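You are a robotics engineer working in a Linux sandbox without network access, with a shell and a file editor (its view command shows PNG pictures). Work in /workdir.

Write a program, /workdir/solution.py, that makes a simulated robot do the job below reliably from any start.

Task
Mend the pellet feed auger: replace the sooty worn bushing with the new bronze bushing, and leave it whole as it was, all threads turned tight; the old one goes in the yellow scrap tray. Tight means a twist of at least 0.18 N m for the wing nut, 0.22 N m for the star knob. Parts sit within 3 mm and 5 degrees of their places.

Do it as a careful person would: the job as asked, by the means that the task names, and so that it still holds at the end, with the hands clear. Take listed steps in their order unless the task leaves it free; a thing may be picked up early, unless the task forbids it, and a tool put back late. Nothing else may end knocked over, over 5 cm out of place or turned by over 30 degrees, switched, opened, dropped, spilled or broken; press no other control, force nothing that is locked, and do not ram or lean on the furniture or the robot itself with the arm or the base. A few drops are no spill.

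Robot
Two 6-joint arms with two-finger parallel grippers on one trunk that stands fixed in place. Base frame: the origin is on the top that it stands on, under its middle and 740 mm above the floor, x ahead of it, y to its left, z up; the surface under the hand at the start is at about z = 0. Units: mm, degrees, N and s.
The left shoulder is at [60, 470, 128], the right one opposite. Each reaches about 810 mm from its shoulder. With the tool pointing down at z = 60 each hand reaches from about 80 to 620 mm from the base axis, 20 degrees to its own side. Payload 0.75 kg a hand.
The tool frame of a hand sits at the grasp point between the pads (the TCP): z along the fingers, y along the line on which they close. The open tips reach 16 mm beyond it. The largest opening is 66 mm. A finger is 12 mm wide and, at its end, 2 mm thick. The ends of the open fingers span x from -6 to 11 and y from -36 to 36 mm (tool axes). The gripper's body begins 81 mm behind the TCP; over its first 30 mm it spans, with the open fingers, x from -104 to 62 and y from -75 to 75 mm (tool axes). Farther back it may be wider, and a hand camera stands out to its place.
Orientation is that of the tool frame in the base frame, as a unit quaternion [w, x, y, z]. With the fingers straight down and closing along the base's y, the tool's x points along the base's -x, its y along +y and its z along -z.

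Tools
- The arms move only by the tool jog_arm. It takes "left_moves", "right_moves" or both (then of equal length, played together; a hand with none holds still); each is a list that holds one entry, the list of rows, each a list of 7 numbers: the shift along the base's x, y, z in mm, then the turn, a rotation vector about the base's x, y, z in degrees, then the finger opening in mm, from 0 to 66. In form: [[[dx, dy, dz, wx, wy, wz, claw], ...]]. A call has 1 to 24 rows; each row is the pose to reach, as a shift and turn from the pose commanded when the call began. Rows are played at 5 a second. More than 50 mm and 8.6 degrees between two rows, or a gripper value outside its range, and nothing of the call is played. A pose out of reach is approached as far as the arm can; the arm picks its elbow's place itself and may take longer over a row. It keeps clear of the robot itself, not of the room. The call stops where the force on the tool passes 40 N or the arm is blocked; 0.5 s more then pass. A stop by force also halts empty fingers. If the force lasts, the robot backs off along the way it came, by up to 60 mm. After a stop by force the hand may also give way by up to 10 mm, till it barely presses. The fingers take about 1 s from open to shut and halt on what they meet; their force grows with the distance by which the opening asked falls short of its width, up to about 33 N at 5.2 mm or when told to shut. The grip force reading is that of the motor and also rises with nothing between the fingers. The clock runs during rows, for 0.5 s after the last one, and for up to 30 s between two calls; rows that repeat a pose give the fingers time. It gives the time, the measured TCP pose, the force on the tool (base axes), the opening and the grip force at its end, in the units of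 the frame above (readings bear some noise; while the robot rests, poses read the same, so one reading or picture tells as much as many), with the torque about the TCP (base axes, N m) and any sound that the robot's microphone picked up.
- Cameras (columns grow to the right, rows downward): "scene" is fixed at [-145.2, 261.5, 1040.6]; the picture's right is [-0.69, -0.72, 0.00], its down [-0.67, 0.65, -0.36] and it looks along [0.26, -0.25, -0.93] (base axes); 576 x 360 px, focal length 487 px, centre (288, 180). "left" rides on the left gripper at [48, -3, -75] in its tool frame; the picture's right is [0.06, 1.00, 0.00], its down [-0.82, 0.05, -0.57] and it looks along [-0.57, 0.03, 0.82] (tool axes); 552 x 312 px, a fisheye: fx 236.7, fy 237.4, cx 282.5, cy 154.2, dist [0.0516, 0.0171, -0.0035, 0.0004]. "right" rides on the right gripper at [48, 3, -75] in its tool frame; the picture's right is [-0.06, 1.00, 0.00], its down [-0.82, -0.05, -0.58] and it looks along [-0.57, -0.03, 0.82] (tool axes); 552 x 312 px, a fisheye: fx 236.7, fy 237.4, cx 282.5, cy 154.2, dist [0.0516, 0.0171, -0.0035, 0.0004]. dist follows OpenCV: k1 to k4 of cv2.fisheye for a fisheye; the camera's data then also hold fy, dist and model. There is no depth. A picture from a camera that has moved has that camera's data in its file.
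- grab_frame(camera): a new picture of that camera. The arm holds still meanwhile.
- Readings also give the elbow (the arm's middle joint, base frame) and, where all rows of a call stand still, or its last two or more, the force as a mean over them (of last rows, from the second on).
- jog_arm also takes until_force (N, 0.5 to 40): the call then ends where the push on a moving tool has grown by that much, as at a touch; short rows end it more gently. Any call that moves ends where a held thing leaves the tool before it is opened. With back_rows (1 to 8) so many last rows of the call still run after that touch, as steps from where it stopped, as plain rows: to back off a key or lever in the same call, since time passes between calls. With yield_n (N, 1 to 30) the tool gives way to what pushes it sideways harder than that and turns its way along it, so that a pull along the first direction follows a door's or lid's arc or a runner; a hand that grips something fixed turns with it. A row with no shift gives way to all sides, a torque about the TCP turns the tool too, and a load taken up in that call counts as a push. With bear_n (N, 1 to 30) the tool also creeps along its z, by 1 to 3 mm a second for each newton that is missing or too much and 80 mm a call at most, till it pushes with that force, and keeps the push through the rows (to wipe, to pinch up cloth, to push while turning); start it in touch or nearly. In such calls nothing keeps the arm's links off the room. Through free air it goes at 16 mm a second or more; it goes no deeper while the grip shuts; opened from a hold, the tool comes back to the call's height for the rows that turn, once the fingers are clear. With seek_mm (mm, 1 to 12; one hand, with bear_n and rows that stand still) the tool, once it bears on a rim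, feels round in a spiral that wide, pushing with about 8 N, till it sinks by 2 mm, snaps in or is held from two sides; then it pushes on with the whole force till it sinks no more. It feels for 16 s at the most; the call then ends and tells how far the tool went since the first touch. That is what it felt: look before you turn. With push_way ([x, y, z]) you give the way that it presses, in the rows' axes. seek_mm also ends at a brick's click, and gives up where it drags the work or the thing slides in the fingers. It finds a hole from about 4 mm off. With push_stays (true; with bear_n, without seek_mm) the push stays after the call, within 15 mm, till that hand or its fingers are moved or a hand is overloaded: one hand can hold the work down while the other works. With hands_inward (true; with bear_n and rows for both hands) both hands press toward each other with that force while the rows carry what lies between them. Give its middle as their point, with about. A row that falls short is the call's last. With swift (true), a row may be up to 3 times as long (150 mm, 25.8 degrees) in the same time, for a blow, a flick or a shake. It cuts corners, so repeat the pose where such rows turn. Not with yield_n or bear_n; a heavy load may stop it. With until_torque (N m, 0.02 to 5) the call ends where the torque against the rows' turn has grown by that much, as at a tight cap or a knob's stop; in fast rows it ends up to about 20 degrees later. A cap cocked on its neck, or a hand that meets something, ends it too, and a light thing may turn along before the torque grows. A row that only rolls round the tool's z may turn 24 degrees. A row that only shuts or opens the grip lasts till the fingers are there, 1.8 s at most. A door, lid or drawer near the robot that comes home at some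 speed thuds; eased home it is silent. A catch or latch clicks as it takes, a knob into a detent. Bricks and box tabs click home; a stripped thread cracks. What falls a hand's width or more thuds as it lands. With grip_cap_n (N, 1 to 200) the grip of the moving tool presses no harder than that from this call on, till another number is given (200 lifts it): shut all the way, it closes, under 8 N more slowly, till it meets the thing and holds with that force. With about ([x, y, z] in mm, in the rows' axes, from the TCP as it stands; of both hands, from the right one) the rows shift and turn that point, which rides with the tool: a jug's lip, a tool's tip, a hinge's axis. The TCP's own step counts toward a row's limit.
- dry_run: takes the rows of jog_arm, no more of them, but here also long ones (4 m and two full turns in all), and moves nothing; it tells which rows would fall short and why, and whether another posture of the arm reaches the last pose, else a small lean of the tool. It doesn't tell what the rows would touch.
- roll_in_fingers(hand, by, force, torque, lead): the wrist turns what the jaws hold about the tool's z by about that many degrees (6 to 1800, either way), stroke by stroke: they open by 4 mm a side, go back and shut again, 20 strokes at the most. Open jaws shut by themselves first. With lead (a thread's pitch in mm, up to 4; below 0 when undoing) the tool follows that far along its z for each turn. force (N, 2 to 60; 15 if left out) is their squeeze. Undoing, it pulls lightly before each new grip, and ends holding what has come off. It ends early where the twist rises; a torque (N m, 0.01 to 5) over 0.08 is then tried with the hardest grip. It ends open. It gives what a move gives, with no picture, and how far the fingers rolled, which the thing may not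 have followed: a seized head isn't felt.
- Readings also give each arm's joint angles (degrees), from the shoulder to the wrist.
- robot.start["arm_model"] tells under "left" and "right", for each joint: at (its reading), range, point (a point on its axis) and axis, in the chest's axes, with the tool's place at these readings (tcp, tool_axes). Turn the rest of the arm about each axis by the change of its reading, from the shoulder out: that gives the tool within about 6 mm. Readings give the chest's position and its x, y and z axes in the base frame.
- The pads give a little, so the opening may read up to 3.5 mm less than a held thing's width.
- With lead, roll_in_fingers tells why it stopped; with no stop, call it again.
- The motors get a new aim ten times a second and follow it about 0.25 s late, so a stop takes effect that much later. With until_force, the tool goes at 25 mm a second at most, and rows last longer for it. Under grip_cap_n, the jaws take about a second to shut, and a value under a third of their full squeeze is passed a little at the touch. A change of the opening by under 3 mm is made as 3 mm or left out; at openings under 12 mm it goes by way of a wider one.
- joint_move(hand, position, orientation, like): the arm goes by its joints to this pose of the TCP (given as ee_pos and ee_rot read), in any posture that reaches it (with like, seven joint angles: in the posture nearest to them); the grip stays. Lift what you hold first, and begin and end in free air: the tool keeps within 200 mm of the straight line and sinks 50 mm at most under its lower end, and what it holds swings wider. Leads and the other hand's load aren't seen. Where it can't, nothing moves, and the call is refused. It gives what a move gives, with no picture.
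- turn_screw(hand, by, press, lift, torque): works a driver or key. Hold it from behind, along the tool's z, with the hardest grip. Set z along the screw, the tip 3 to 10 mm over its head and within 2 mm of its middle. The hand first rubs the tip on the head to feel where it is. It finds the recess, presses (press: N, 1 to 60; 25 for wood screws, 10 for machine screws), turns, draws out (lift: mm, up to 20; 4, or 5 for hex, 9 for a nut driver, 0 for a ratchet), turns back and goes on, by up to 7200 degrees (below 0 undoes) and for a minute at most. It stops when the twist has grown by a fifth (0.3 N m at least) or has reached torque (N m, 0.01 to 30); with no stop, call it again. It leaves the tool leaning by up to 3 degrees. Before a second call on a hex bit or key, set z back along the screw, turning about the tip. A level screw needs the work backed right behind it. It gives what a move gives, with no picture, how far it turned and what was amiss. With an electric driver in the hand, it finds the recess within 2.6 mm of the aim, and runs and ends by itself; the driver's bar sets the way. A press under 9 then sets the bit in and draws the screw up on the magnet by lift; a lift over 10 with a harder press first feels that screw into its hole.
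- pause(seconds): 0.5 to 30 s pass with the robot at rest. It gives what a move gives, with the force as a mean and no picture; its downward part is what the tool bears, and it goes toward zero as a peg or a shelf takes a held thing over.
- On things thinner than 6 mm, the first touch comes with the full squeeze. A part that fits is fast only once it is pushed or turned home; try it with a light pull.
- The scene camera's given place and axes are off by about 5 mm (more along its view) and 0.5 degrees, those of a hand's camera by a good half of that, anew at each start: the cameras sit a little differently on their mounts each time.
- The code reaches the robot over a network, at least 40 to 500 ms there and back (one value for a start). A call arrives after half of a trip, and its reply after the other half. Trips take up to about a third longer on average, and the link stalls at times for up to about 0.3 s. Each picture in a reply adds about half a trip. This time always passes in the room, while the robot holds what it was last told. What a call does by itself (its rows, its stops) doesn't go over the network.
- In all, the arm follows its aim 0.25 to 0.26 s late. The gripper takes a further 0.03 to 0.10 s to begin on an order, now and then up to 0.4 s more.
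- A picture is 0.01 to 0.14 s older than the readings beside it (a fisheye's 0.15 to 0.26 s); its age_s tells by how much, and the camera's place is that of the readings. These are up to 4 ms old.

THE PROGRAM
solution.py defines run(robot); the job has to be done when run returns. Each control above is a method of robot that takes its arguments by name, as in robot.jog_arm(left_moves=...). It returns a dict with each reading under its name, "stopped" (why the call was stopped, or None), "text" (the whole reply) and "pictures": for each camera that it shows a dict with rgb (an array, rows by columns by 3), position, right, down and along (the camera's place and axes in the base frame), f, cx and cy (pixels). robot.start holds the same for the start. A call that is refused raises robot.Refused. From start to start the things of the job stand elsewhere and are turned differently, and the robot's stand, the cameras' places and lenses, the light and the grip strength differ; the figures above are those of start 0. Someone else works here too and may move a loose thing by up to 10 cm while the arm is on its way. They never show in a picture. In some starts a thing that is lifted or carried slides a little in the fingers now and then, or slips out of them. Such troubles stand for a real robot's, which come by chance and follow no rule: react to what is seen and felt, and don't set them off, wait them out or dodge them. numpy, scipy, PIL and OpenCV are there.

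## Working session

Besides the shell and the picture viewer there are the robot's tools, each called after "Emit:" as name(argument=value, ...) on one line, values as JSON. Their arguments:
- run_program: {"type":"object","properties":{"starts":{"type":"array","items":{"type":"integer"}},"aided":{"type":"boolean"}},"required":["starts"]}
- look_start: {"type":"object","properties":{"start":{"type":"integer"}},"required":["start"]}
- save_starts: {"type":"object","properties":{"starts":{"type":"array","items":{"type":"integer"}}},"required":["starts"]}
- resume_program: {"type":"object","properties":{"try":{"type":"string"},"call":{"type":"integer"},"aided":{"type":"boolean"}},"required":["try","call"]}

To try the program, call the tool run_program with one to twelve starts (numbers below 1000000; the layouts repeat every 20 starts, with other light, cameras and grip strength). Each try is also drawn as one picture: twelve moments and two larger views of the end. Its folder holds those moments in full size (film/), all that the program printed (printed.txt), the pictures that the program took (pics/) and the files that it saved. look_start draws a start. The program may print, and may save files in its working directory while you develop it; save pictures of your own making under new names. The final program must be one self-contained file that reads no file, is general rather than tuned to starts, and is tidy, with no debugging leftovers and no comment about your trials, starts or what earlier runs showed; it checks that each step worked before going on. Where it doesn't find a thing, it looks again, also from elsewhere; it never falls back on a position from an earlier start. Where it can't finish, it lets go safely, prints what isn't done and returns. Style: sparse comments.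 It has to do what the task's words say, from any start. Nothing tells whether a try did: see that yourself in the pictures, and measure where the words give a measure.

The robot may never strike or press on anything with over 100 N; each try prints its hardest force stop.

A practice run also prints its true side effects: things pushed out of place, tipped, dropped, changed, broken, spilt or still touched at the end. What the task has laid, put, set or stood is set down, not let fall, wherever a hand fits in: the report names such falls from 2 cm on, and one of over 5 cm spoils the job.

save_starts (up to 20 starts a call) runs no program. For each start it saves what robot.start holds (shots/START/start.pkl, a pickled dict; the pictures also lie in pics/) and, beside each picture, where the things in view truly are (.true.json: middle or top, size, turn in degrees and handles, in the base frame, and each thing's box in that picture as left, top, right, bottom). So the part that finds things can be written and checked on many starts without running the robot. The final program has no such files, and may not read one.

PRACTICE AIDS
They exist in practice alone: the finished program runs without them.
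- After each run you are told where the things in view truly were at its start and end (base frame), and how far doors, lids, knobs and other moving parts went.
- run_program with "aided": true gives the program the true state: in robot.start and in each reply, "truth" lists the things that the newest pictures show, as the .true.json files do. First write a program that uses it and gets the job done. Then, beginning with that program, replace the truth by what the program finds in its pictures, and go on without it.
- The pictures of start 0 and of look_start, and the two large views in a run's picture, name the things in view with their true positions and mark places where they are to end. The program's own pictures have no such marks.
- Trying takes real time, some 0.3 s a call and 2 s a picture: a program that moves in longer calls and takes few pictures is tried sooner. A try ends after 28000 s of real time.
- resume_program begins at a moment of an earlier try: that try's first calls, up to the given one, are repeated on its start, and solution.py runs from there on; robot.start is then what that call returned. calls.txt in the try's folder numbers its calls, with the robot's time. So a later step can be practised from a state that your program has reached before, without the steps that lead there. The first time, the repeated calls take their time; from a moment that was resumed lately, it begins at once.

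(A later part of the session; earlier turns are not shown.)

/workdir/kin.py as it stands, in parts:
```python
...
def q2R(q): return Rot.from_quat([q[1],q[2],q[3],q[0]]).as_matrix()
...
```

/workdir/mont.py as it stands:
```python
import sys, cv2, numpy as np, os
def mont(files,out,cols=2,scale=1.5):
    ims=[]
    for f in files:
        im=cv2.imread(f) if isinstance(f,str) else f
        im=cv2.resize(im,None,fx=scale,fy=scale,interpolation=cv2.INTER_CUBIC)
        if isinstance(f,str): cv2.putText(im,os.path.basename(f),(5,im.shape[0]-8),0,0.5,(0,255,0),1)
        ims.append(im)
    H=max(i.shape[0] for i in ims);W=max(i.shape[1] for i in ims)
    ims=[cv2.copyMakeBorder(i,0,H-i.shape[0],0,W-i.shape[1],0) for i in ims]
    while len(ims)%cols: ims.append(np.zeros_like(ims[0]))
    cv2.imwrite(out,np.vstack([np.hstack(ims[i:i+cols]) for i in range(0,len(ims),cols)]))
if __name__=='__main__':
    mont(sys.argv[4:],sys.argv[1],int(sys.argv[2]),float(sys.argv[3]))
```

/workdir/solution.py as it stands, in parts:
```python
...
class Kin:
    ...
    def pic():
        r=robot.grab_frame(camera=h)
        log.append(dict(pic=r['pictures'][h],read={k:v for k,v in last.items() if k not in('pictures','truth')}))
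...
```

View /tmp/a.png

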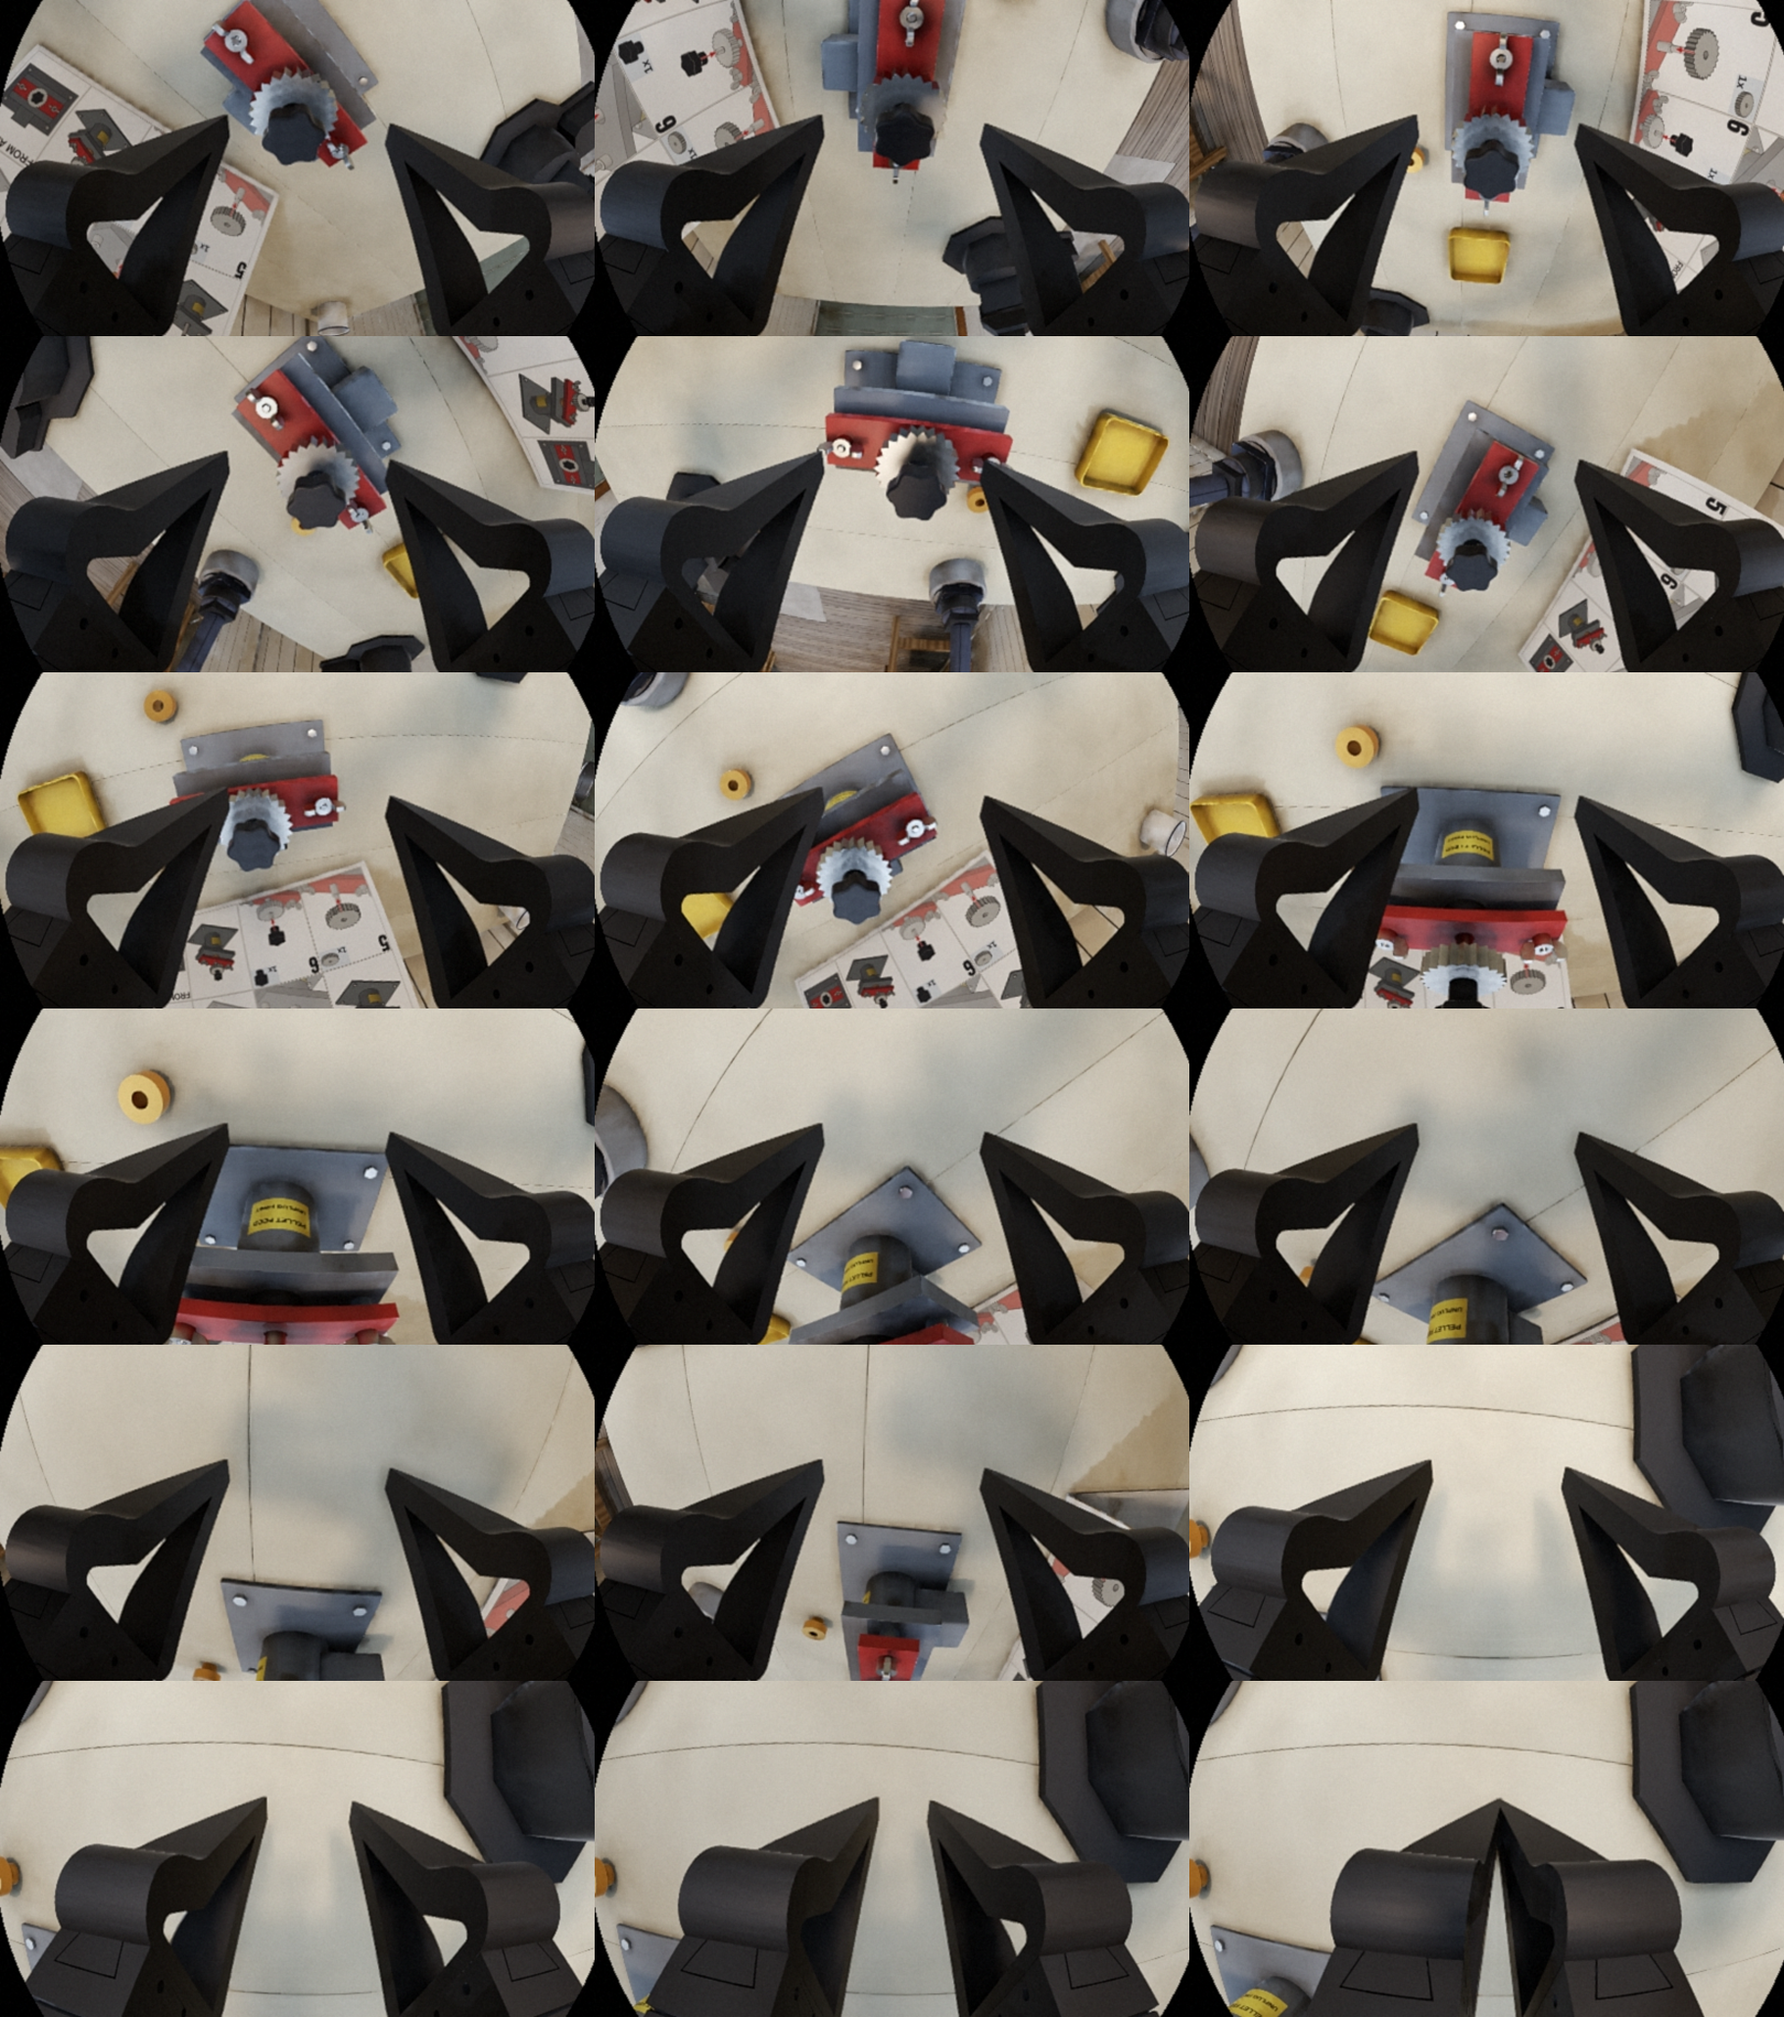

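```bash
cd /workdir; cat kin.py > solution.py; cat >> solution.py <<'E'
import pickle
DOWN=np.diag([-1.,1,-1])
def Rz(a): return Rot.from_euler('z',a,degrees=True).as_matrix()
def Ry(a): return Rot.from_euler('y',a,degrees=True).as_matrix()
def Rx(a): return Rot.from_euler('x',a,degrees=True).as_matrix()

def run(robot):
    s=robot.start
    def dry(h,p,R):
        cp=np.array(s[h+'_ee_pos']); cR=q2R(s[h+'_ee_rot'])
        d=np.array(p)-cp; w=Rot.from_matrix(R@cR.T).as_rotvec(degrees=True)
        r=robot.dry_run(**{h+'_moves':[[[float(x) for x in [*d,*w,66]]]]})
        print(h,p,{k:v for k,v in r.items() if k not in('text','truth','pictures','stopped')} ,'' )
    for h,sg in (('left',1),('right',-1)):
        for p in ((135,60,200),(135,60,120),(135,5,125),(135,115,125),(115,110,125),(115,55,125),(108,-15,20),(117,107,20),(119,221,20),(60,200,20),(0,250,20),(130,230,20),(280,-180,20),(180,-100,20),(285,-45,125),(285,-45,170),(285,10,200)):
            dry(h,(p[0],p[1]*sg,p[2]),DOWN)
E
```

```text
(no output)
```

Emit:
run_program(starts=[0,1], aided=true)

```text
start 0: the program ran to its end; ended at 4 s after 34 calls; force stops 0; side effects: none; picture: runs/006_start0/film.png
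truly, at the start (base frame, mm): new bronze bushing middle [176.0, 203.0, 12.0], turned 128.0 degrees; retainer plate middle [135.0, 60.0, 111.0], turned -90.0 degrees; drive gear middle [135.0, 60.0, 143.0], turned -90.0 degrees; wing nut middle [135.0, 115.0, 126.0], turned -90.0 degrees; wing nut middle [135.0, 5.0, 126.0], turned -90.0 degrees; star knob middle [135.0, 60.0, 164.0], turned -90.0 degrees; yellow scrap tray inside top [130.0, -230.0, 4.0], turned -90.0 degrees; leaflet middle [380.0, 165.0, 133.0], turned -102.0 degrees; yellow scrap tray middle [130.0, -230.0, 13.0], turned -90.0 degrees
truly, at the end (base frame, mm): new bronze bushing middle [176.0, 203.0, 12.0], turned 128.0 degrees; retainer plate middle [135.0, 60.0, 111.0], turned -90.0 degrees; drive gear middle [135.0, 60.0, 143.0], turned -90.0 degrees; wing nut middle [135.0, 115.0, 126.0], turned -90.0 degrees; wing nut middle [135.0, 5.0, 126.0], turned -90.0 degrees; star knob middle [135.0, 60.0, 164.0], turned -90.0 degrees; yellow scrap tray inside top [130.0, -230.0, 4.0], turned -90.0 degrees; leaflet middle [380.0, 165.0, 133.0], turned -102.0 degrees; yellow scrap tray middle [130.0, -230.0, 13.0], turned -90.0 degrees
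out the base axes)"} 
right (115, -110, 125) {'right hand would fall short': "row 1 (row 1: the arm would meet the robot's body; short by 52.0 mm and 0.0 degrees; no clear posture reaches the last pose from here; it does with the tool turned by [0.0, 15.0, 0.0] degrees about the base axes)"} 
right (115, -55, 125) {'right hand would fall short': "row 1 (row 1: the arm would meet the robot's body; short by 68.0 mm and 0.0 degrees; no clear posture reaches the last pose from here; it does with the tool turned by [0.0, 15.0, 0.0] degrees about the base axes)"} 
right (108, 15, 20) {'right hand would fall short': "row 1 (row 1: the arm would meet the robot's body; short by 127.0 mm and 0.0 degrees; no clear posture reaches the last pose from here; it does with the tool turned by [0.0, 30.0, 1.0] degrees about the base axes)"} 
right (117, -107, 20) {'right hand would fall short': "row 1 (row 1: the arm would meet the robot's body; short by 65.0 mm and 0.0 degrees; no clear posture reaches the last pose from here; it does with the tool turned by [0.0, 15.0, 0.0] degrees about the base axes)"} 
right (119, -221, 20) {'right hand would fall short': "row 1 (row 1: the arm would meet the robot's body; short by 4.0 mm and 0.0 degrees; no clear posture reaches the last pose from here; it does with the tool turned by [-11.0, 11.0, 0.0] degrees about the base axes)"} 
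right (60, -200, 20) {'right hand would fall short': "row 1 (row 1: the arm would meet the robot's body; short by 134.0 mm and 0.0 degrees; no clear posture reaches the last pose from here; it does with the tool turned by [0.0, 30.0, 1.0] degrees about the base axes)"} 
right (0, -250, 20) {'right hand would fall short': "row 1 (row 1: the arm would meet the robot's body; short by 212.0 mm and 0.0 degrees; no clear posture reaches the last pose from here)"} 
right (130, -230, 20) {'every row is in reach': ''} 
right (280, 180, 20) {'right hand would fall short': 'row 1 (row 1: the arm is stretched; short by 225.0 mm and 0.0 degrees; no clear posture reaches the last pose from here)'} 
right (180, 100, 20) {'right hand would fall short': "row 1 (row 1: the arm would meet the robot's body; short by 42.0 mm and 0.0 degrees; no clear posture reaches the last pose from here; it does with the tool turned by [11.0, 11.0, 0.0] degrees about the base axes)"} 
right (285, 45, 125) {'every row is in reach': ''} 
right (285, 45, 170) {'every row is in reach': ''} 
right (285, -10, 200) {'every row is in reach': ''}

start 1: the program ran to its end; ended at 6 s after 34 calls; force stops 0; side effects: none; picture: runs/006_start1/film.png
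truly, at the start (base frame, mm): new bronze bushing middle [286.0, -25.0, 12.0], turned 1.0 degrees; retainer plate middle [115.0, -110.0, 111.0], turned 90.0 degrees; drive gear middle [115.0, -110.0, 143.0], turned 90.0 degrees; wing nut middle [115.0, -165.0, 126.0], turned 90.0 degrees; wing nut middle [115.0, -55.0, 126.0], turned 90.0 degrees; star knob middle [115.0, -110.0, 164.0], turned 90.0 degrees; sooty worn bushing middle [115.0, -110.0, 94.0], turned 90.0 degrees; yellow scrap tray inside top [120.0, 180.0, 4.0], turned 90.0 degrees
truly, at the end (base frame, mm): new bronze bushing middle [286.0, -25.0, 12.0], turned 1.0 degrees; retainer plate middle [115.0, -110.0, 111.0], turned 90.0 degrees; drive gear middle [115.0, -110.0, 143.0], turned 90.0 degrees; wing nut middle [115.0, -165.0, 126.0], turned 90.0 degrees; wing nut middle [115.0, -55.0, 126.0], turned 90.0 degrees; star knob middle [115.0, -110.0, 164.0], turned 90.0 degrees; sooty worn bushing middle [115.0, -110.0, 94.0], turned 90.0 degrees; yellow scrap tray inside top [120.0, 180.0, 4.0], turned 90.0 degrees
 from here; it does with the tool turned by [0.0, 15.0, 0.0] degrees about the base axes)"} 
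right (115, -55, 125) {'right hand would fall short': "row 1 (row 1: the arm would meet the robot's body; short by 64.0 mm and 0.0 degrees; no clear posture reaches the last pose from here; it does with the tool turned by [0.0, 15.0, 0.0] degrees about the base axes)"} 
right (108, 15, 20) {'right hand would fall short': "row 1 (row 1: the arm would meet the robot's body; short by 116.0 mm and 0.0 degrees; no clear posture reaches the last pose from here; it does with the tool turned by [0.0, 30.0, 0.0] degrees about the base axes)"} 
right (117, -107, 20) {'right hand would fall short': "row 1 (row 1: the arm would meet the robot's body; short by 52.0 mm and 0.0 degrees; no clear posture reaches the last pose from here; it does with the tool turned by [0.0, 15.0, 0.0] degrees about the base axes)"} 
right (119, -221, 20) {'right hand would fall short': "row 1 (row 1: the arm would meet the robot's body; short by 4.0 mm and 0.0 degrees; no clear posture reaches the last pose from here; it does with the tool turned by [-11.0, 11.0, 0.0] degrees about the base axes)"} 
right (60, -200, 20) {'right hand would fall short': "row 1 (row 1: the arm would meet the robot's body; short by 99.0 mm and 0.0 degrees; no clear posture reaches the last pose from here; it does with the tool turned by [0.0, 30.0, 0.0] degrees about the base axes)"} 
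right (0, -250, 20) {'right hand would fall short': "row 1 (row 1: the arm would meet the robot's body; short by 159.0 mm and 0.0 degrees; no clear posture reaches the last pose from here)"} 
right (130, -230, 20) {'every row is in reach': ''} 
right (280, 180, 20) {'right hand would fall short': 'row 1 (row 1: the arm is stretched; short by 135.0 mm and 0.0 degrees; no clear posture reaches the last pose from here)'} 
right (180, 100, 20) {'right hand would fall short': "row 1 (row 1: the arm would meet the robot's body; short by 38.0 mm and 0.0 degrees; no clear posture reaches the last pose from here; it does with the tool turned by [11.0, 11.0, 0.0] degrees about the base axes)"} 
right (285, 45, 125) {'every row is in reach': ''} 
right (285, 45, 170) {'right hand would fall short': 'row 1 (row 1: the arm is stretched; short by 6.0 mm and 0.0 degrees; no clear posture reaches the last pose from here; it does with the tool turned by [30.0, 0.0, 0.0] degrees about the base axes)'} 
right (285, -10, 200) {'every row is in reach': ''}
```

```bash
cd /workdir; head -17 runs/006_start0/printed.txt | cut -c1-420; echo; tail -17 runs/006_start1/printed.txt | cut -c1-120
```

```text
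left (135, 60, 200) {'left hand would fall short': "row 1 (row 1: the arm would meet the robot's body; short by 31.0 mm and 0.0 degrees; no clear posture reaches the last pose from here; it does with the tool turned by [-11.0, 11.0, 0.0] degrees about the base axes)"} 
left (135, 60, 120) {'left hand would fall short': "row 1 (row 1: the arm would meet the robot's body; short by 38.0 mm and 0.0 degrees; no clear posture reaches the last pose from here; it does with the tool turned by [-11.0, 11.0, 0.0] degrees about the base axes)"} 
left (135, 5, 125) {'left hand would fall short': "row 1 (row 1: the arm would meet the robot's body; short by 58.0 mm and 0.0 degrees; no clear posture reaches the last pose from here; it does with the tool turned by [-11.0, 11.0, 0.0] degrees about the base axes)"} 
left (135, 115, 125) {'left hand would fall short': "row 1 (row 1: the arm would meet the robot's body; short by 16.0 mm and 0.0 degrees; no clear posture reaches the last pose from here; it does with the tool turned by [-15.0, 0.0, 0.0] degrees about the base axes)"} 
left (115, 110, 125) {'left hand would fall short': "row 1 (row 1: the arm would meet the robot's body; short by 47.0 mm and 0.0 degrees; no clear posture reaches the last pose from here; it does with the tool turned by [-11.0, 11.0, 0.0] degrees about the base axes)"} 
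left (115, 55, 125) {'left hand would fall short': "row 1 (row 1: the arm would meet the robot's body; short by 66.0 mm and 0.0 degrees; no clear posture reaches the last pose from here; it does with the tool turned by [-11.0, 11.0, 0.0] degrees about the base axes)"} 
left (108, -15, 20) {'left hand would fall short': "row 1 (row 1: the arm would meet the robot's body; short by 123.0 mm and 0.0 degrees; no clear posture reaches the last pose from here; it does with the tool turned by [-21.0, 21.0, -1.0] degrees about the base axes)"} 
left (117, 107, 20) {'left hand would fall short': "row 1 (row 1: the arm would meet the robot's body; short by 61.0 mm and 0.0 degrees; no clear posture reaches the last pose from here; it does with the tool turned by [-11.0, 11.0, 0.0] degrees about the base axes)"} 
left (119, 221, 20) {'every row is in reach': ''} 
left (60, 200, 20) {'left hand would fall short': "row 1 (row 1: the arm would meet the robot's body; short by 114.0 mm and 0.0 degrees; no clear posture reaches the last pose from here; it does with the tool turned by [-21.0, 21.0, -1.0] degrees about the base axes)"} 
left (0, 250, 20) {'left hand would fall short': "row 1 (row 1: the arm would meet the robot's body; short by 181.0 mm and 0.0 degrees; no clear posture reaches the last pose from here)"} 
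left (130, 230, 20) {'every row is in reach': ''} 
left (280, -180, 20) {'left hand would fall short': 'row 1 (row 1: the arm would meet the other arm; short by 248.0 mm and 0.0 degrees; no clear posture reaches the last pose from here)'} 
left (180, -100, 20) {'left hand would fall short': "row 1 (row 1: the arm would meet the robot's body; short by 39.0 mm and 0.0 degrees; no clear posture reaches the last pose from here; it does with the tool turned by [-11.0, 11.0, 0.0] degrees about the base axes)"} 
left (285, -45, 125) {'left hand would fall short': 'row 1 (row 1: the arm would meet the other arm; short by 55.0 mm and 0.0 degrees; no clear posture reaches the last pose from here; it does with the tool turned by [-15.0, 0.0, 0.0] degrees about the base axes)'} 
left (285, -45, 170) {'left hand would fall short': 'row 1 (row 1: the arm would meet the other arm; short by 82.0 mm and 0.0 degrees; no clear posture reaches the last pose from here; it does with the tool turned by [-15.0, 0.0, 0.0] degrees about the base axes)'} 
left (285, 10, 200) {'left hand would fall short': 'row 1 (row 1: the arm would meet the other arm; short by 5.0 mm and 0.0 degrees; another posture of the arm reaches the last pose)'} 

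right (135, -60, 200) {'right hand would fall short': "row 1 (row 1: the arm would meet the robot's body; short by 32.0 
right (135, -60, 120) {'right hand would fall short': "row 1 (row 1: the arm would meet the robot's body; short by 35.0 
right (135, -5, 125) {'right hand would fall short': "row 1 (row 1: the arm would meet the robot's body; short by 58.0 m
right (135, -115, 125) {'right hand would fall short': "row 1 (row 1: the arm would meet the robot's body; short by 16.0
right (115, -110, 125) {'right hand would fall short': "row 1 (row 1: the arm would meet the robot's body; short by 44.0
right (115, -55, 125) {'right hand would fall short': "row 1 (row 1: the arm would meet the robot's body; short by 64.0 
right (108, 15, 20) {'right hand would fall short': "row 1 (row 1: the arm would meet the robot's body; short by 116.0 m
right (117, -107, 20) {'right hand would fall short': "row 1 (row 1: the arm would meet the robot's body; short by 52.0 
right (119, -221, 20) {'right hand would fall short': "row 1 (row 1: the arm would meet the robot's body; short by 4.0 m
right (60, -200, 20) {'right hand would fall short': "row 1 (row 1: the arm would meet the robot's body; short by 99.0 m
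right (0, -250, 20) {'right hand would fall short': "row 1 (row 1: the arm would meet the robot's body; short by 159.0 m
right (130, -230, 20) {'every row is in reach': ''} 
right (280, 180, 20) {'right hand would fall short': 'row 1 (row 1: the arm is stretched; short by 135.0 mm and 0.0 degr
right (180, 100, 20) {'right hand would fall short': "row 1 (row 1: the arm would meet the robot's body; short by 38.0 m
right (285, 45, 125) {'every row is in reach': ''} 
right (285, 45, 170) {'right hand would fall short': 'row 1 (row 1: the arm is stretched; short by 6.0 mm and 0.0 degree
right (285, -10, 200) {'every row is in reach': ''} 
```

```bash
cd /workdir; cat > vis.py <<'E'
import numpy as np, cv2
from scipy.spatial.transform import Rotation as Rot
def rv(w): return cv2.Rodrigues(np.asarray(w,float))[0]
class View:
    def __init__(s,pic):
        s.rgb=pic['rgb']; s.h,s.w=s.rgb.shape[:2]
        s.f=np.array([pic['f'],pic.get('fy',pic['f'])]); s.c=np.array([pic['cx'],pic['cy']])-0.5
        s.k=pic.get('dist')
        s.R=Rot.from_matrix(np.array([pic['right'],pic['down'],pic['along']]).T).as_matrix(); s.p=np.array(pic['position'],float)
        lab=cv2.cvtColor(s.rgb.astype(np.float32)/255,cv2.COLOR_RGB2LAB)
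        s.lab=cv2.GaussianBlur(lab,(0,0),0.6)
    def px(s,X):
        if s.k is None: return X[...,:2]/np.maximum(X[...,2:],1e-3)*s.f+s.c
        r=np.hypot(X[...,0],X[...,1])+1e-9; t=np.arctan2(r,X[...,2]); t2=t*t; k=s.k
        td=t*(1+t2*(k[0]+t2*(k[1]+t2*(k[2]+t2*k[3]))))
        return X[...,:2]*(td/r)[...,None]*s.f+s.c
    def ray(s,uv):
        m=(np.asarray(uv,float)-s.c)/s.f
        if s.k is None:
            X=np.concatenate([m,np.ones_like(m[...,:1])],-1); return X/np.linalg.norm(X,axis=-1,keepdims=True)
        td=np.hypot(m[...,0],m[...,1])+1e-9; t=td.copy(); k=s.k
        for i in range(8):
            t2=t*t; t=td/(1+t2*(k[0]+t2*(k[1]+t2*(k[2]+t2*k[3]))))
        return np.concatenate([m*(np.sin(t)/td)[...,None],np.cos(t)[...,None]],-1)
    def sample(s,uv,img=None):
        uv=uv.astype(np.float32)
        return cv2.remap(s.lab if img is None else img,uv[...,0],uv[...,1],cv2.INTER_CUBIC,borderMode=cv2.BORDER_REPLICATE)
def hidden(P,eye,solids,eps=0.3):
    D=eye-P; L=np.linalg.norm(D,axis=1); D=D/L[:,None]; D=np.where(np.abs(D)<1e-9,1e-9,D)
    out=np.zeros(len(P),bool)
    for so in solids:
        if so[0]=='box':
            a=(np.array(so[1])+eps-P)/D; b=(np.array(so[2])-eps-P)/D
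            t0=np.minimum(a,b).max(1); t1=np.maximum(a,b).min(1)
        else:
            _,cx,cy,r,z0,z1=so
            o=P[:,:2]-(cx,cy); A=(D[:,:2]**2).sum(1); B=(o*D[:,:2]).sum(1); C=(o*o).sum(1)-(r-eps)**2
            q=B*B-A*C; sq=np.sqrt(np.maximum(q,0))
            a=(z0+eps-P[:,2])/D[:,2]; b=(z1-eps-P[:,2])/D[:,2]
            t0=np.maximum((-B-sq)/A,np.minimum(a,b)); t1=np.where(q>0,np.minimum((-B+sq)/A,np.maximum(a,b)),-1)
        out|=(t1>np.maximum(t0,0))&(t0<L)
    return out
def edges(solids,eye,step=3.,counts=None):
    P=[];T=[];I=[]
    def seg(a,b,k):
        a=np.array(a,float);b=np.array(b,float);L=np.linalg.norm(b-a)
        n=max(1,int(round(L/step))) if counts is None else counts[len(P)]
        t=(np.arange(n)+.5)/n; P.append(a+t[:,None]*(b-a)); T.append(np.tile((b-a)/L,(n,1))); I.append(np.full(n,k))
    for k,so in enumerate(solids):
        if so[0]=='box':
            B=np.array(so[1:3],float)
            for ax in range(3):
                for i in (0,1):
                    for j in (0,1):
                        a=np.zeros(3);a[(ax+1)%3]=B[i,(ax+1)%3];a[(ax+2)%3]=B[j,(ax+2)%3];b=a.copy();a[ax]=B[0,ax];b[ax]=B[1,ax]
                        seg(a,b,k)
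        else:
            _,cx,cy,r,z0,z1=so
            for z in (z0,z1):
                n=max(12,int(2*np.pi*r/step)) if counts is None else counts[len(P)]
                a=np.arange(n)*2*np.pi/n
                P.append(np.c_[cx+r*np.cos(a),cy+r*np.sin(a),np.full(n,z)]);T.append(np.c_[-np.sin(a),np.cos(a),0*a]);I.append(np.full(n,k))
            d=eye[:2]-(cx,cy);a0=np.arctan2(d[1],d[0]);da=np.arccos(min(1,r/max(np.hypot(*d),1e-6)))
            for a in (a0-da,a0+da):
                x,y=cx+r*np.cos(a),cy+r*np.sin(a); seg((x,y,z0),(x,y,z1),k)
    return np.vstack(P),np.vstack(T),np.concatenate(I),[len(p) for p in P]
E
cat > /tmp/a.py <<'E'
import pickle,sys; sys.path.insert(0,'/workdir')
from kin import *; from vis import *
from mont import mont
m,c,log=pickle.load(open('runs/005_start3/log.pkl','rb'))
S=[('box',(-70,-20,106),(70,20,116)),('box',(-70,-35,78),(70,35,94)),('box',(-80,-55,0),(80,55,5)),('cyl',0,0,30,5,78),('box',(-22,20,40),(22,70,78)),('cyl',0,0,27,136,150),('cyl',0,0,17,164,179),('cyl',55,0,7,116,126),('cyl',-55,0,7,116,126)]
Ra=rv([0,0,-np.pi/2])
out=[]
for i in (9,20,37,39,42,2):
    v=View(log[i]['pic']); R=Ra.T@v.R; p=Ra.T@(v.p-c)
    P,T,I,_=edges(S,p,2); ok=~hidden(P,p,S)
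    uv=v.px((P[ok]-p)@R); im=cv2.resize(v.rgb[:,:,::-1],None,fx=2,fy=2,interpolation=cv2.INTER_CUBIC)
    for u in uv: cv2.circle(im,tuple(np.round(u*2+.5).astype(int)),1,(0,255,0),-1)
    out.append(im[:,200:900])
mont(out,'/tmp/a.png',3,0.85)
E
python3 /tmp/a.py
```

```text
(no output)
```

View /tmp/a.png

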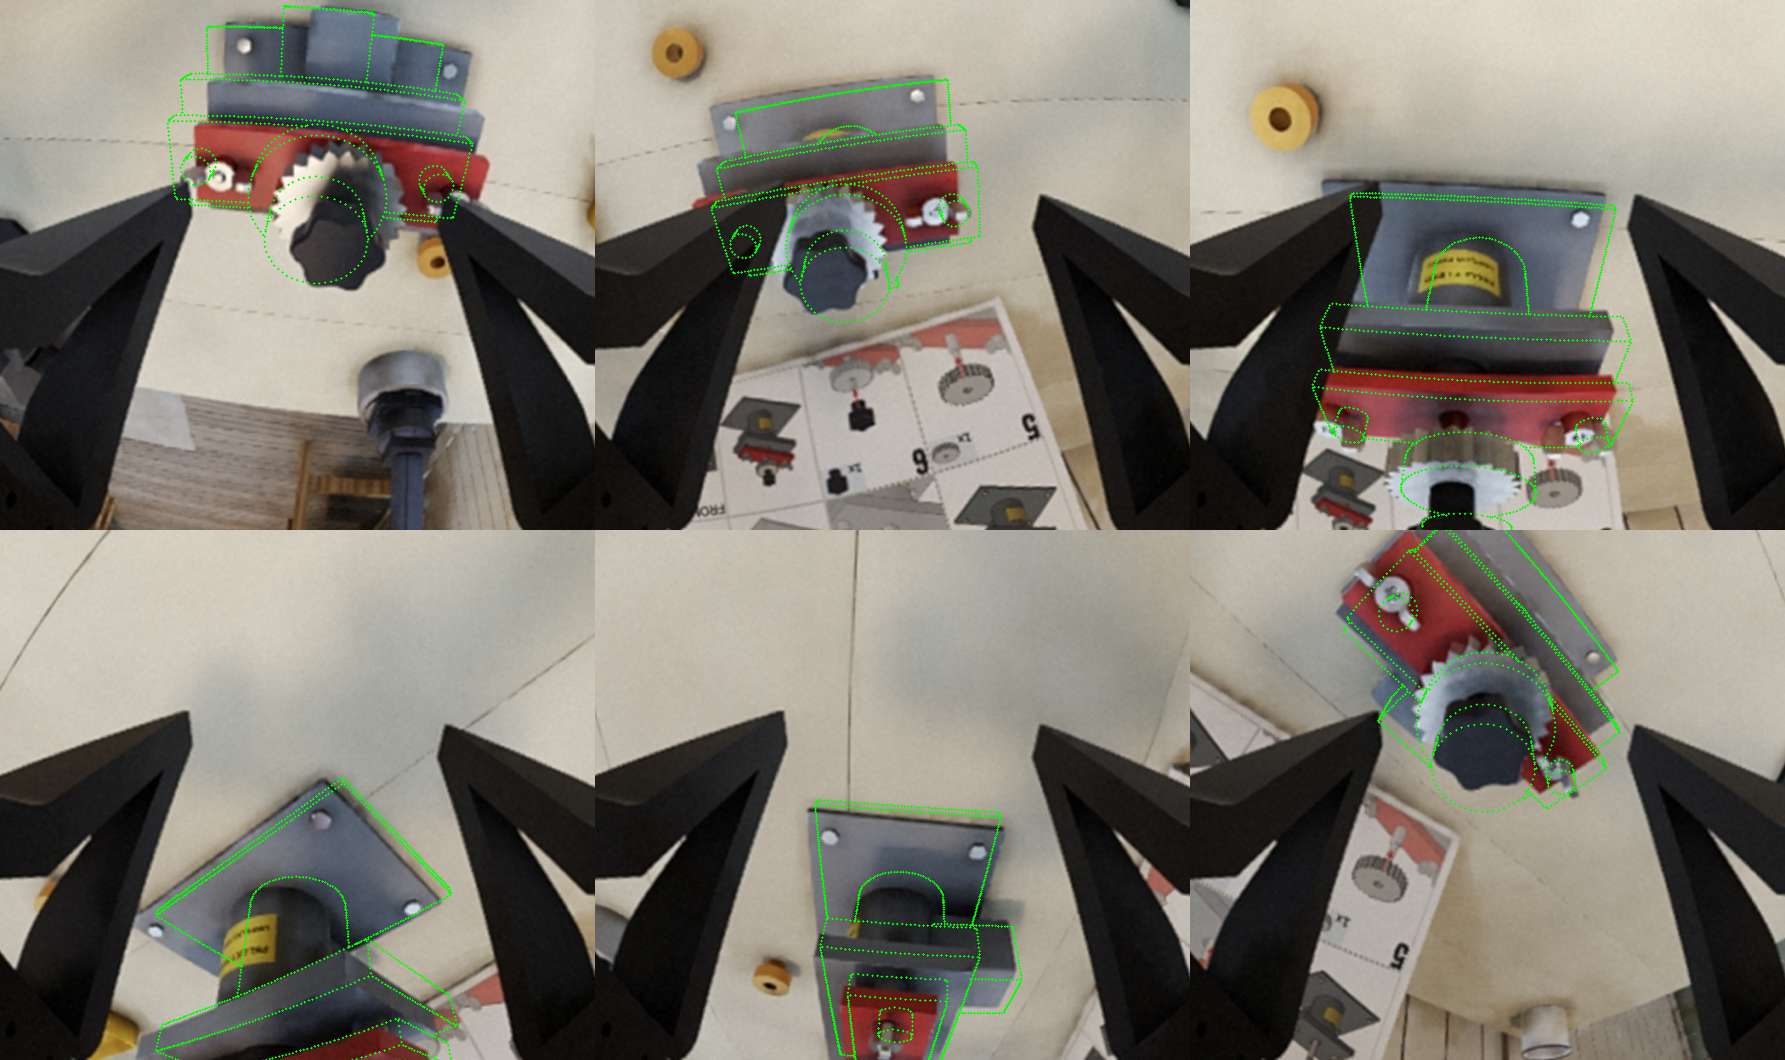

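```bash
cd /workdir; cat > /tmp/a.py <<'E'
import pickle,sys; sys.path.insert(0,'/workdir')
from kin import *; from vis import *
from mont import mont
np.set_printoptions(precision=2,suppress=True,linewidth=200)
m,c,log=pickle.load(open('runs/005_start3/log.pkl','rb'))
out=[]
for i in (43,45,47,49):
    v=View(log[i]['pic']); r=log[i]['read']; Rt=q2R(r['left_ee_rot']); pt=np.array(r['left_ee_pos'])
    Rc=Rt.T@v.R; pc=Rt.T@(v.p-pt); op=r['left_opening']
    print(op,pc,Rc.T.round(3).tolist(),v.f,v.c,v.k)
    g=(255*(v.rgb/255.)**0.55).astype(np.uint8)
    im=cv2.resize(g[:,:,::-1],None,fx=3,fy=3,interpolation=cv2.INTER_CUBIC)
    for sg in (-1,1):
        for P,col in (((6,0,16),(0,255,0)),((-6,0,16),(0,255,0)),((0,0,0),(0,0,255)),((6,0,0),(255,0,0)),((-6,0,0),(255,0,0))):
            u=v.px((np.array([P[0],sg*(op/2+P[1]),P[2]])-pc)@Rc)
            cv2.circle(im,tuple(np.round(u*3+1).astype(int)),2,col,-1)
    out.append(im[270:,150:1050] if i<47 else im[270:,400:1300])
mont(out,'/tmp/a.png',2,1)
E
python3 /tmp/a.py
```

```text
66.1 [ 47.83  -2.79 -75.18] [[0.061, 0.998, 0.0], [-0.816, 0.05, -0.576], [-0.575, 0.035, 0.818]] [236.7 237.4] [282.  153.7] [ 0.05  0.02 -0.    0.  ]
42.0 [ 47.92  -2.85 -75.35] [[0.06, 0.998, -0.002], [-0.817, 0.048, -0.575], [-0.574, 0.036, 0.818]] [236.7 237.4] [282.  153.7] [ 0.05  0.02 -0.    0.  ]
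19.9 [ 47.75  -2.76 -75.09] [[0.061, 0.998, 0.001], [-0.817, 0.05, -0.575], [-0.574, 0.034, 0.818]] [236.7 237.4] [282.  153.7] [ 0.05  0.02 -0.    0.  ]
0.0 [ 47.83  -2.75 -75.26] [[0.062, 0.998, -0.0], [-0.816, 0.051, -0.575], [-0.574, 0.036, 0.818]] [236.7 237.4] [282.  153.7] [ 0.05  0.02 -0.    0.  ]
```

View /tmp/a.png

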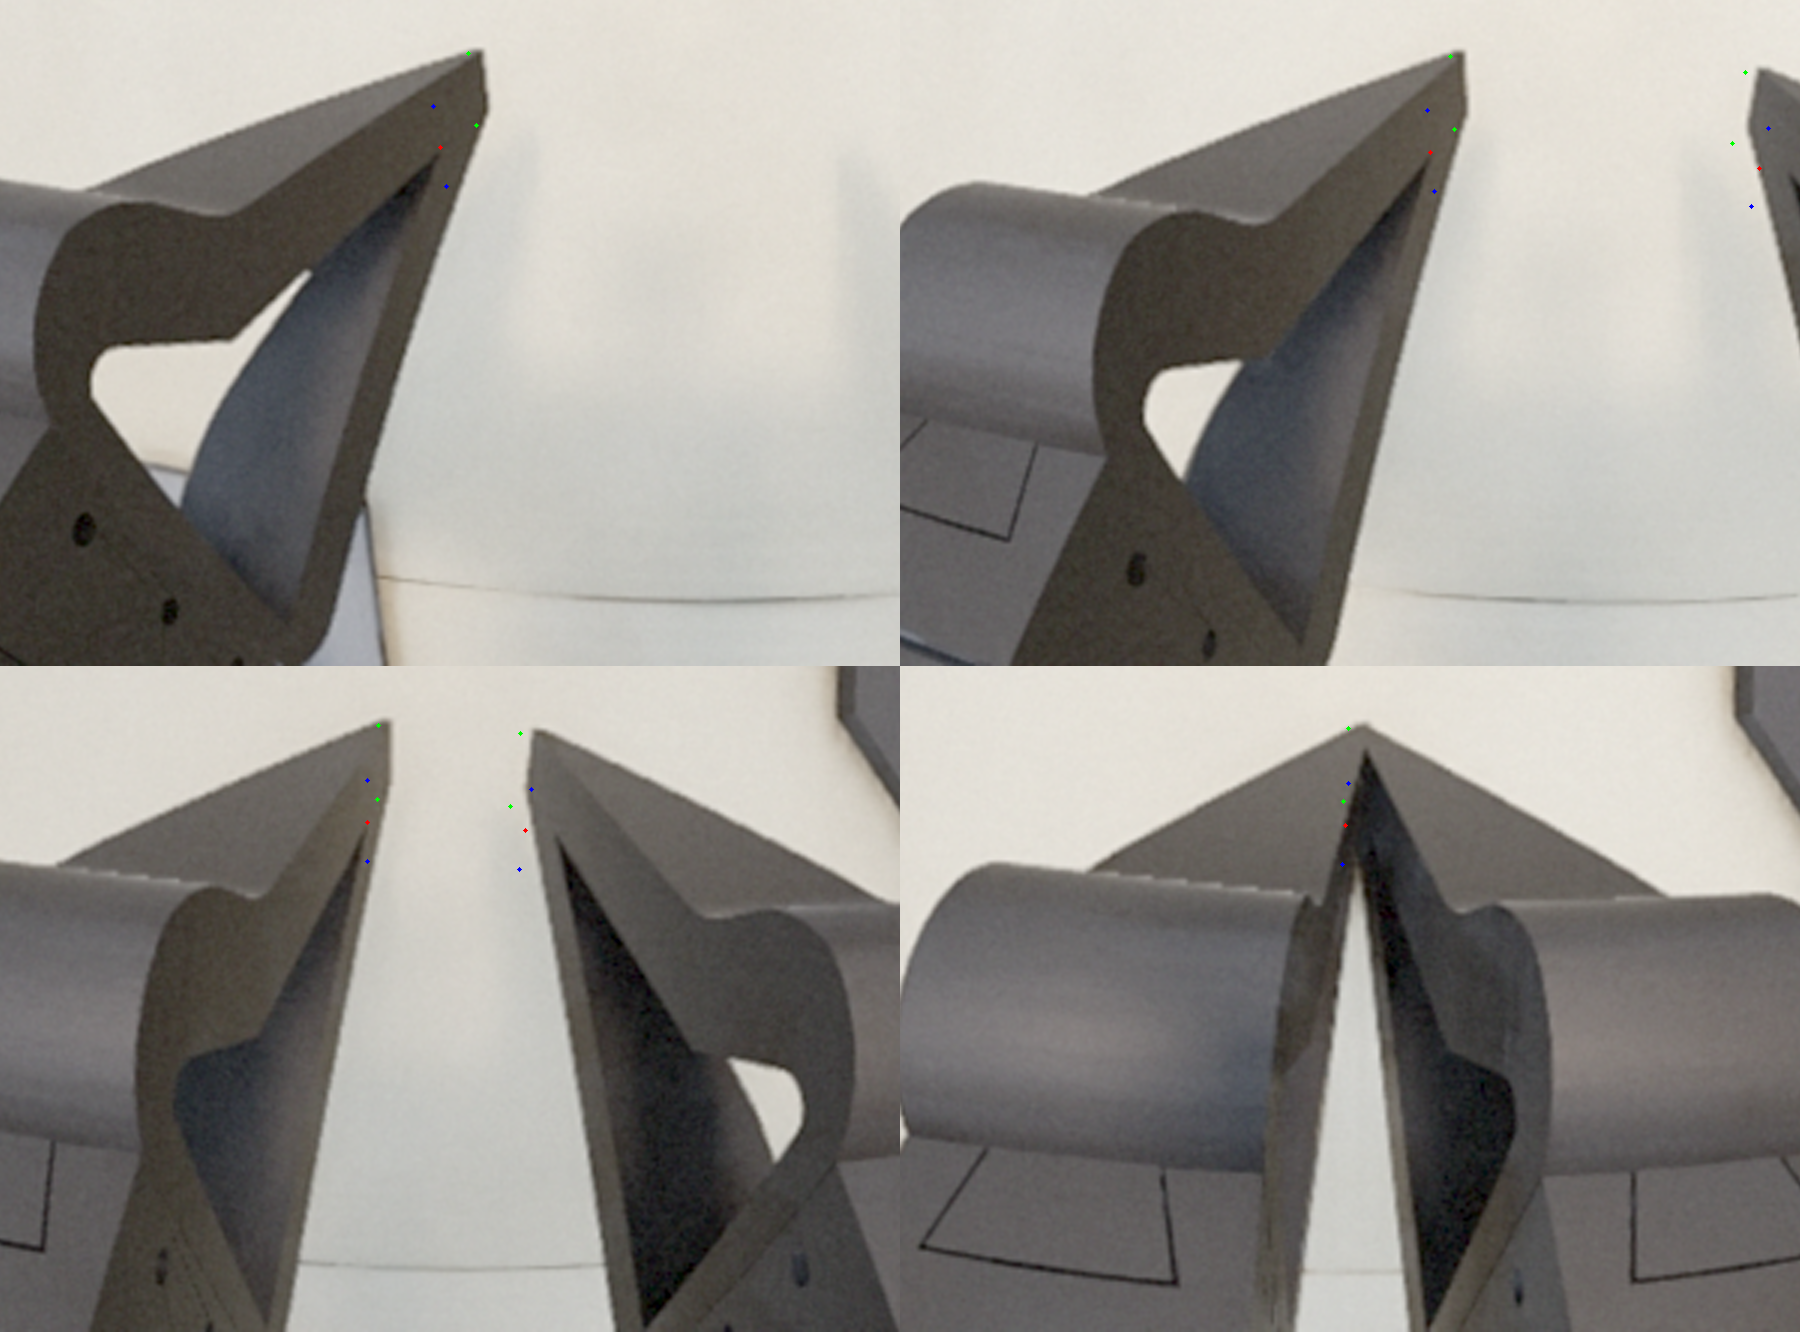

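```bash
cd /workdir; cat > /tmp/fing.py <<'E'
import pickle,sys; sys.path.insert(0,'/workdir')
from kin import *; from vis import *
from mont import mont
from scipy.optimize import least_squares
np.set_printoptions(precision=2,suppress=True,linewidth=200)
D=[]
def add(pic,r,h,g):
    v=View(pic); Rt=q2R(r[h+'_ee_rot']); pt=np.array(r[h+'_ee_pos'])
    D.append(dict(v=v,Rc=Rt.T@v.R,pc=Rt.T@(v.p-pt),op=r[h+'_opening'],g=g,h=h))
for i in range(20):
    s=pickle.load(open(f'shots/{i}/start.pkl','rb'))
    for k,h in enumerate(('left','right')): add(s['pictures'][h],s,h,2*i+k)
for st in (3,19):
    m,c,log=pickle.load(open(f'runs/005_start{st}/log.pkl','rb'))
    for i in (41,43,44,45,46,47,48): add(log[i]['pic'],log[i]['read'],'left',2*st)
print(np.array([d['pc'] for d in D[:40:2]]).std(0),np.array([d['pc'] for d in D[1:40:2]]).mean(0),np.array([[*d['v'].f,*d['v'].c,*d['v'].k] for d in D[:40:2]]).std(0))
Rm={h:Rot.from_matrix([d['Rc'] for d in D[:40] if d['h']==h]).mean().as_matrix() for h in('left','right')}
pm={h:np.mean([d['pc'] for d in D[:40] if d['h']==h],0) for h in Rm}
print(Rm['left'].T.round(4).tolist(),pm)
# params: Ax,Az,Bx,Bz,Cx(z=-40), y0, yC,  E(x,y,z near), F(x,y at z=-25)
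x0=np.array([6,16,-4,16,-14,0,0, 6,2,16, 12,25.])
def segs(x):
    return [((x[0],x[5],x[1]),(x[2],x[5],x[3]),np.linspace(.25,.75,5)),((x[2],x[5],x[3]),(x[4],x[6],-40),np.linspace(.08,.9,22)),((x[10],x[11],-25),(x[7],x[8],16),np.linspace(.25,.92,16))]
def proj(d,x,cam):
    R=Rm[d['h']]@rv(cam[3:]*np.pi/180);p=pm[d['h']]+cam[:3];U=[];N=[]
    for sg in(-1,1):
        for a,b,t in segs(x):
            a=np.array(a);b=np.array(b);P=a+t[:,None]*(b-a);Q=P+(b-a)*.01
            P[:,1]=sg*(P[:,1]+d['op']/2);Q[:,1]=sg*(Q[:,1]+d['op']/2)
            u=d['v'].px((P-p)@R);w=d['v'].px((Q-p)@R)-u;w/=np.linalg.norm(w,axis=1)[:,None]
            U.append(u);N.append(-sg*np.c_[w[:,1],-w[:,0]])
    return np.vstack(U),np.vstack(N)
cams=np.zeros((40,6));x=x0.copy()
for it,L in enumerate((16,12,6,3,2,2)):
    M=[]
    for d in D:
        u,n=proj(d,x,cams[d['g']]);t=np.arange(-L-1,L+1.1,.25)
        pr=d['v'].sample(u[:,None]+t[None,:,None]*n[:,None])[...,0]
        g=(pr[:,4:]-pr[:,:-4])*np.clip((45-pr[:,:-4])/15,0.3,1)**(L>4);k=g.argmax(1);ok=g.max(1)>4
        w=np.clip(g-0.6*g.max(1)[:,None],0,None)*(np.abs(np.arange(g.shape[1])-k[:,None])<8)+1e-9
        off=(w*t[2:-2]).sum(1)/w.sum(1)
        M.append((u+off[:,None]*n,ok))
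    def res(z):
        xx=z[:12];cc=z[12:].reshape(40,6);r=[(xx-x0)/10,(cc/[2.5,2.5,2.5,.3,.3,.3]).ravel()*.5]
        for d,(q,ok) in zip(D,M):
            u,n=proj(d,xx,cc[d['g']]);e=((q-u)*n).sum(1)*ok; sc=max(.3,L/8); r.append(np.sign(e)*np.sqrt(np.log1p((e/sc)**2))*.5)
        return np.concatenate(r)
    import scipy.sparse as sp
    Sp=sp.lil_matrix((252+86*len(D),252));Sp[:252,:]=sp.eye(252)
    for j,d in enumerate(D): Sp[252+86*j:252+86*j+86,:12]=1;Sp[252+86*j:252+86*j+86,12+6*d['g']:18+6*d['g']]=1
    z=least_squares(res,np.r_[x,cams.ravel()],jac_sparsity=Sp,max_nfev=15,x_scale='jac').x;x=z[:12];cams=z[12:].reshape(40,6)
    e=np.concatenate([(((q-proj(d,x,cams[d['g']])[0])*proj(d,x,cams[d['g']])[1]).sum(1))[ok] for d,(q,ok) in zip(D,M)])
    print(L,x,np.median(np.abs(e)),cams.mean(0),cams.std(0))
print(cams[[6,38,26]])
pickle.dump((x,cams,Rm,pm),open('/tmp/fing.pkl','wb'))
E
python3 /tmp/fing.py
```

```text
[0.34 0.33 0.14] [ 47.6    2.83 -75.12] [0. 0. 0. 0. 0. 0. 0. 0.]
[[0.0595, 0.9982, 0.0], [-0.8171, 0.0487, -0.5744], [-0.5734, 0.0341, 0.8186]] {'left': array([ 47.51,  -2.89, -75.33]), 'right': array([ 47.6 ,   2.83, -75.12])}
16 [  6.78  18.9   -3.36  16.19 -21.71   0.72   5.27   6.7    2.63  16.    14.08  23.53] 0.20907972863566782 [-0.82  0.01 -0.02 -0.02  0.01 -0.05] [2.65 2.   2.77 0.1  0.12 0.19]
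12 [  5.81  16.43  -1.78  16.45 -21.93   0.4    5.81   7.7    2.56  16.    16.31  19.66] 0.14399976561970568 [ 0.   -0.01 -0.03 -0.01  0.01 -0.07] [2.82 2.05 2.35 0.08 0.09 0.2 ]
6 [  6.01  16.42  -1.79  16.5  -21.96   0.4    5.83   7.82   2.41  16.    16.35  19.55] 0.12507742849531772 [-0.01  0.02 -0.03 -0.01  0.   -0.07] [2.83 2.01 2.37 0.14 0.17 0.21]
3 [  5.27  15.91  -1.52  16.   -21.94   0.06   5.72   8.21   2.09  16.    16.43  19.81] 0.08114115085689624 [-0.01  0.06 -0.03 -0.01 -0.01 -0.05] [2.82 1.97 2.41 0.17 0.25 0.19]
2 [  6.14  15.9   -1.5   16.03 -21.95   0.05   5.73   8.22   2.1   16.    16.43  19.82] 0.07783818949400215 [-0.02  0.07 -0.02 -0.01 -0.02 -0.04] [2.82 1.96 2.44 0.16 0.26 0.19]
2 [  5.93  15.95  -1.51  16.02 -21.95   0.06   5.73   8.22   2.1   16.    16.44  19.81] 0.07861761760958802 [-0.01  0.07 -0.02 -0.01 -0.02 -0.04] [2.82 1.96 2.44 0.17 0.26 0.19]
[[ 2.28 -2.04 -1.38  0.1   0.1   0.29]
 [-1.78  1.56  1.65  0.02 -0.    0.23]
 [-3.27 -4.05 -0.39 -0.01  0.    0.03]]
```

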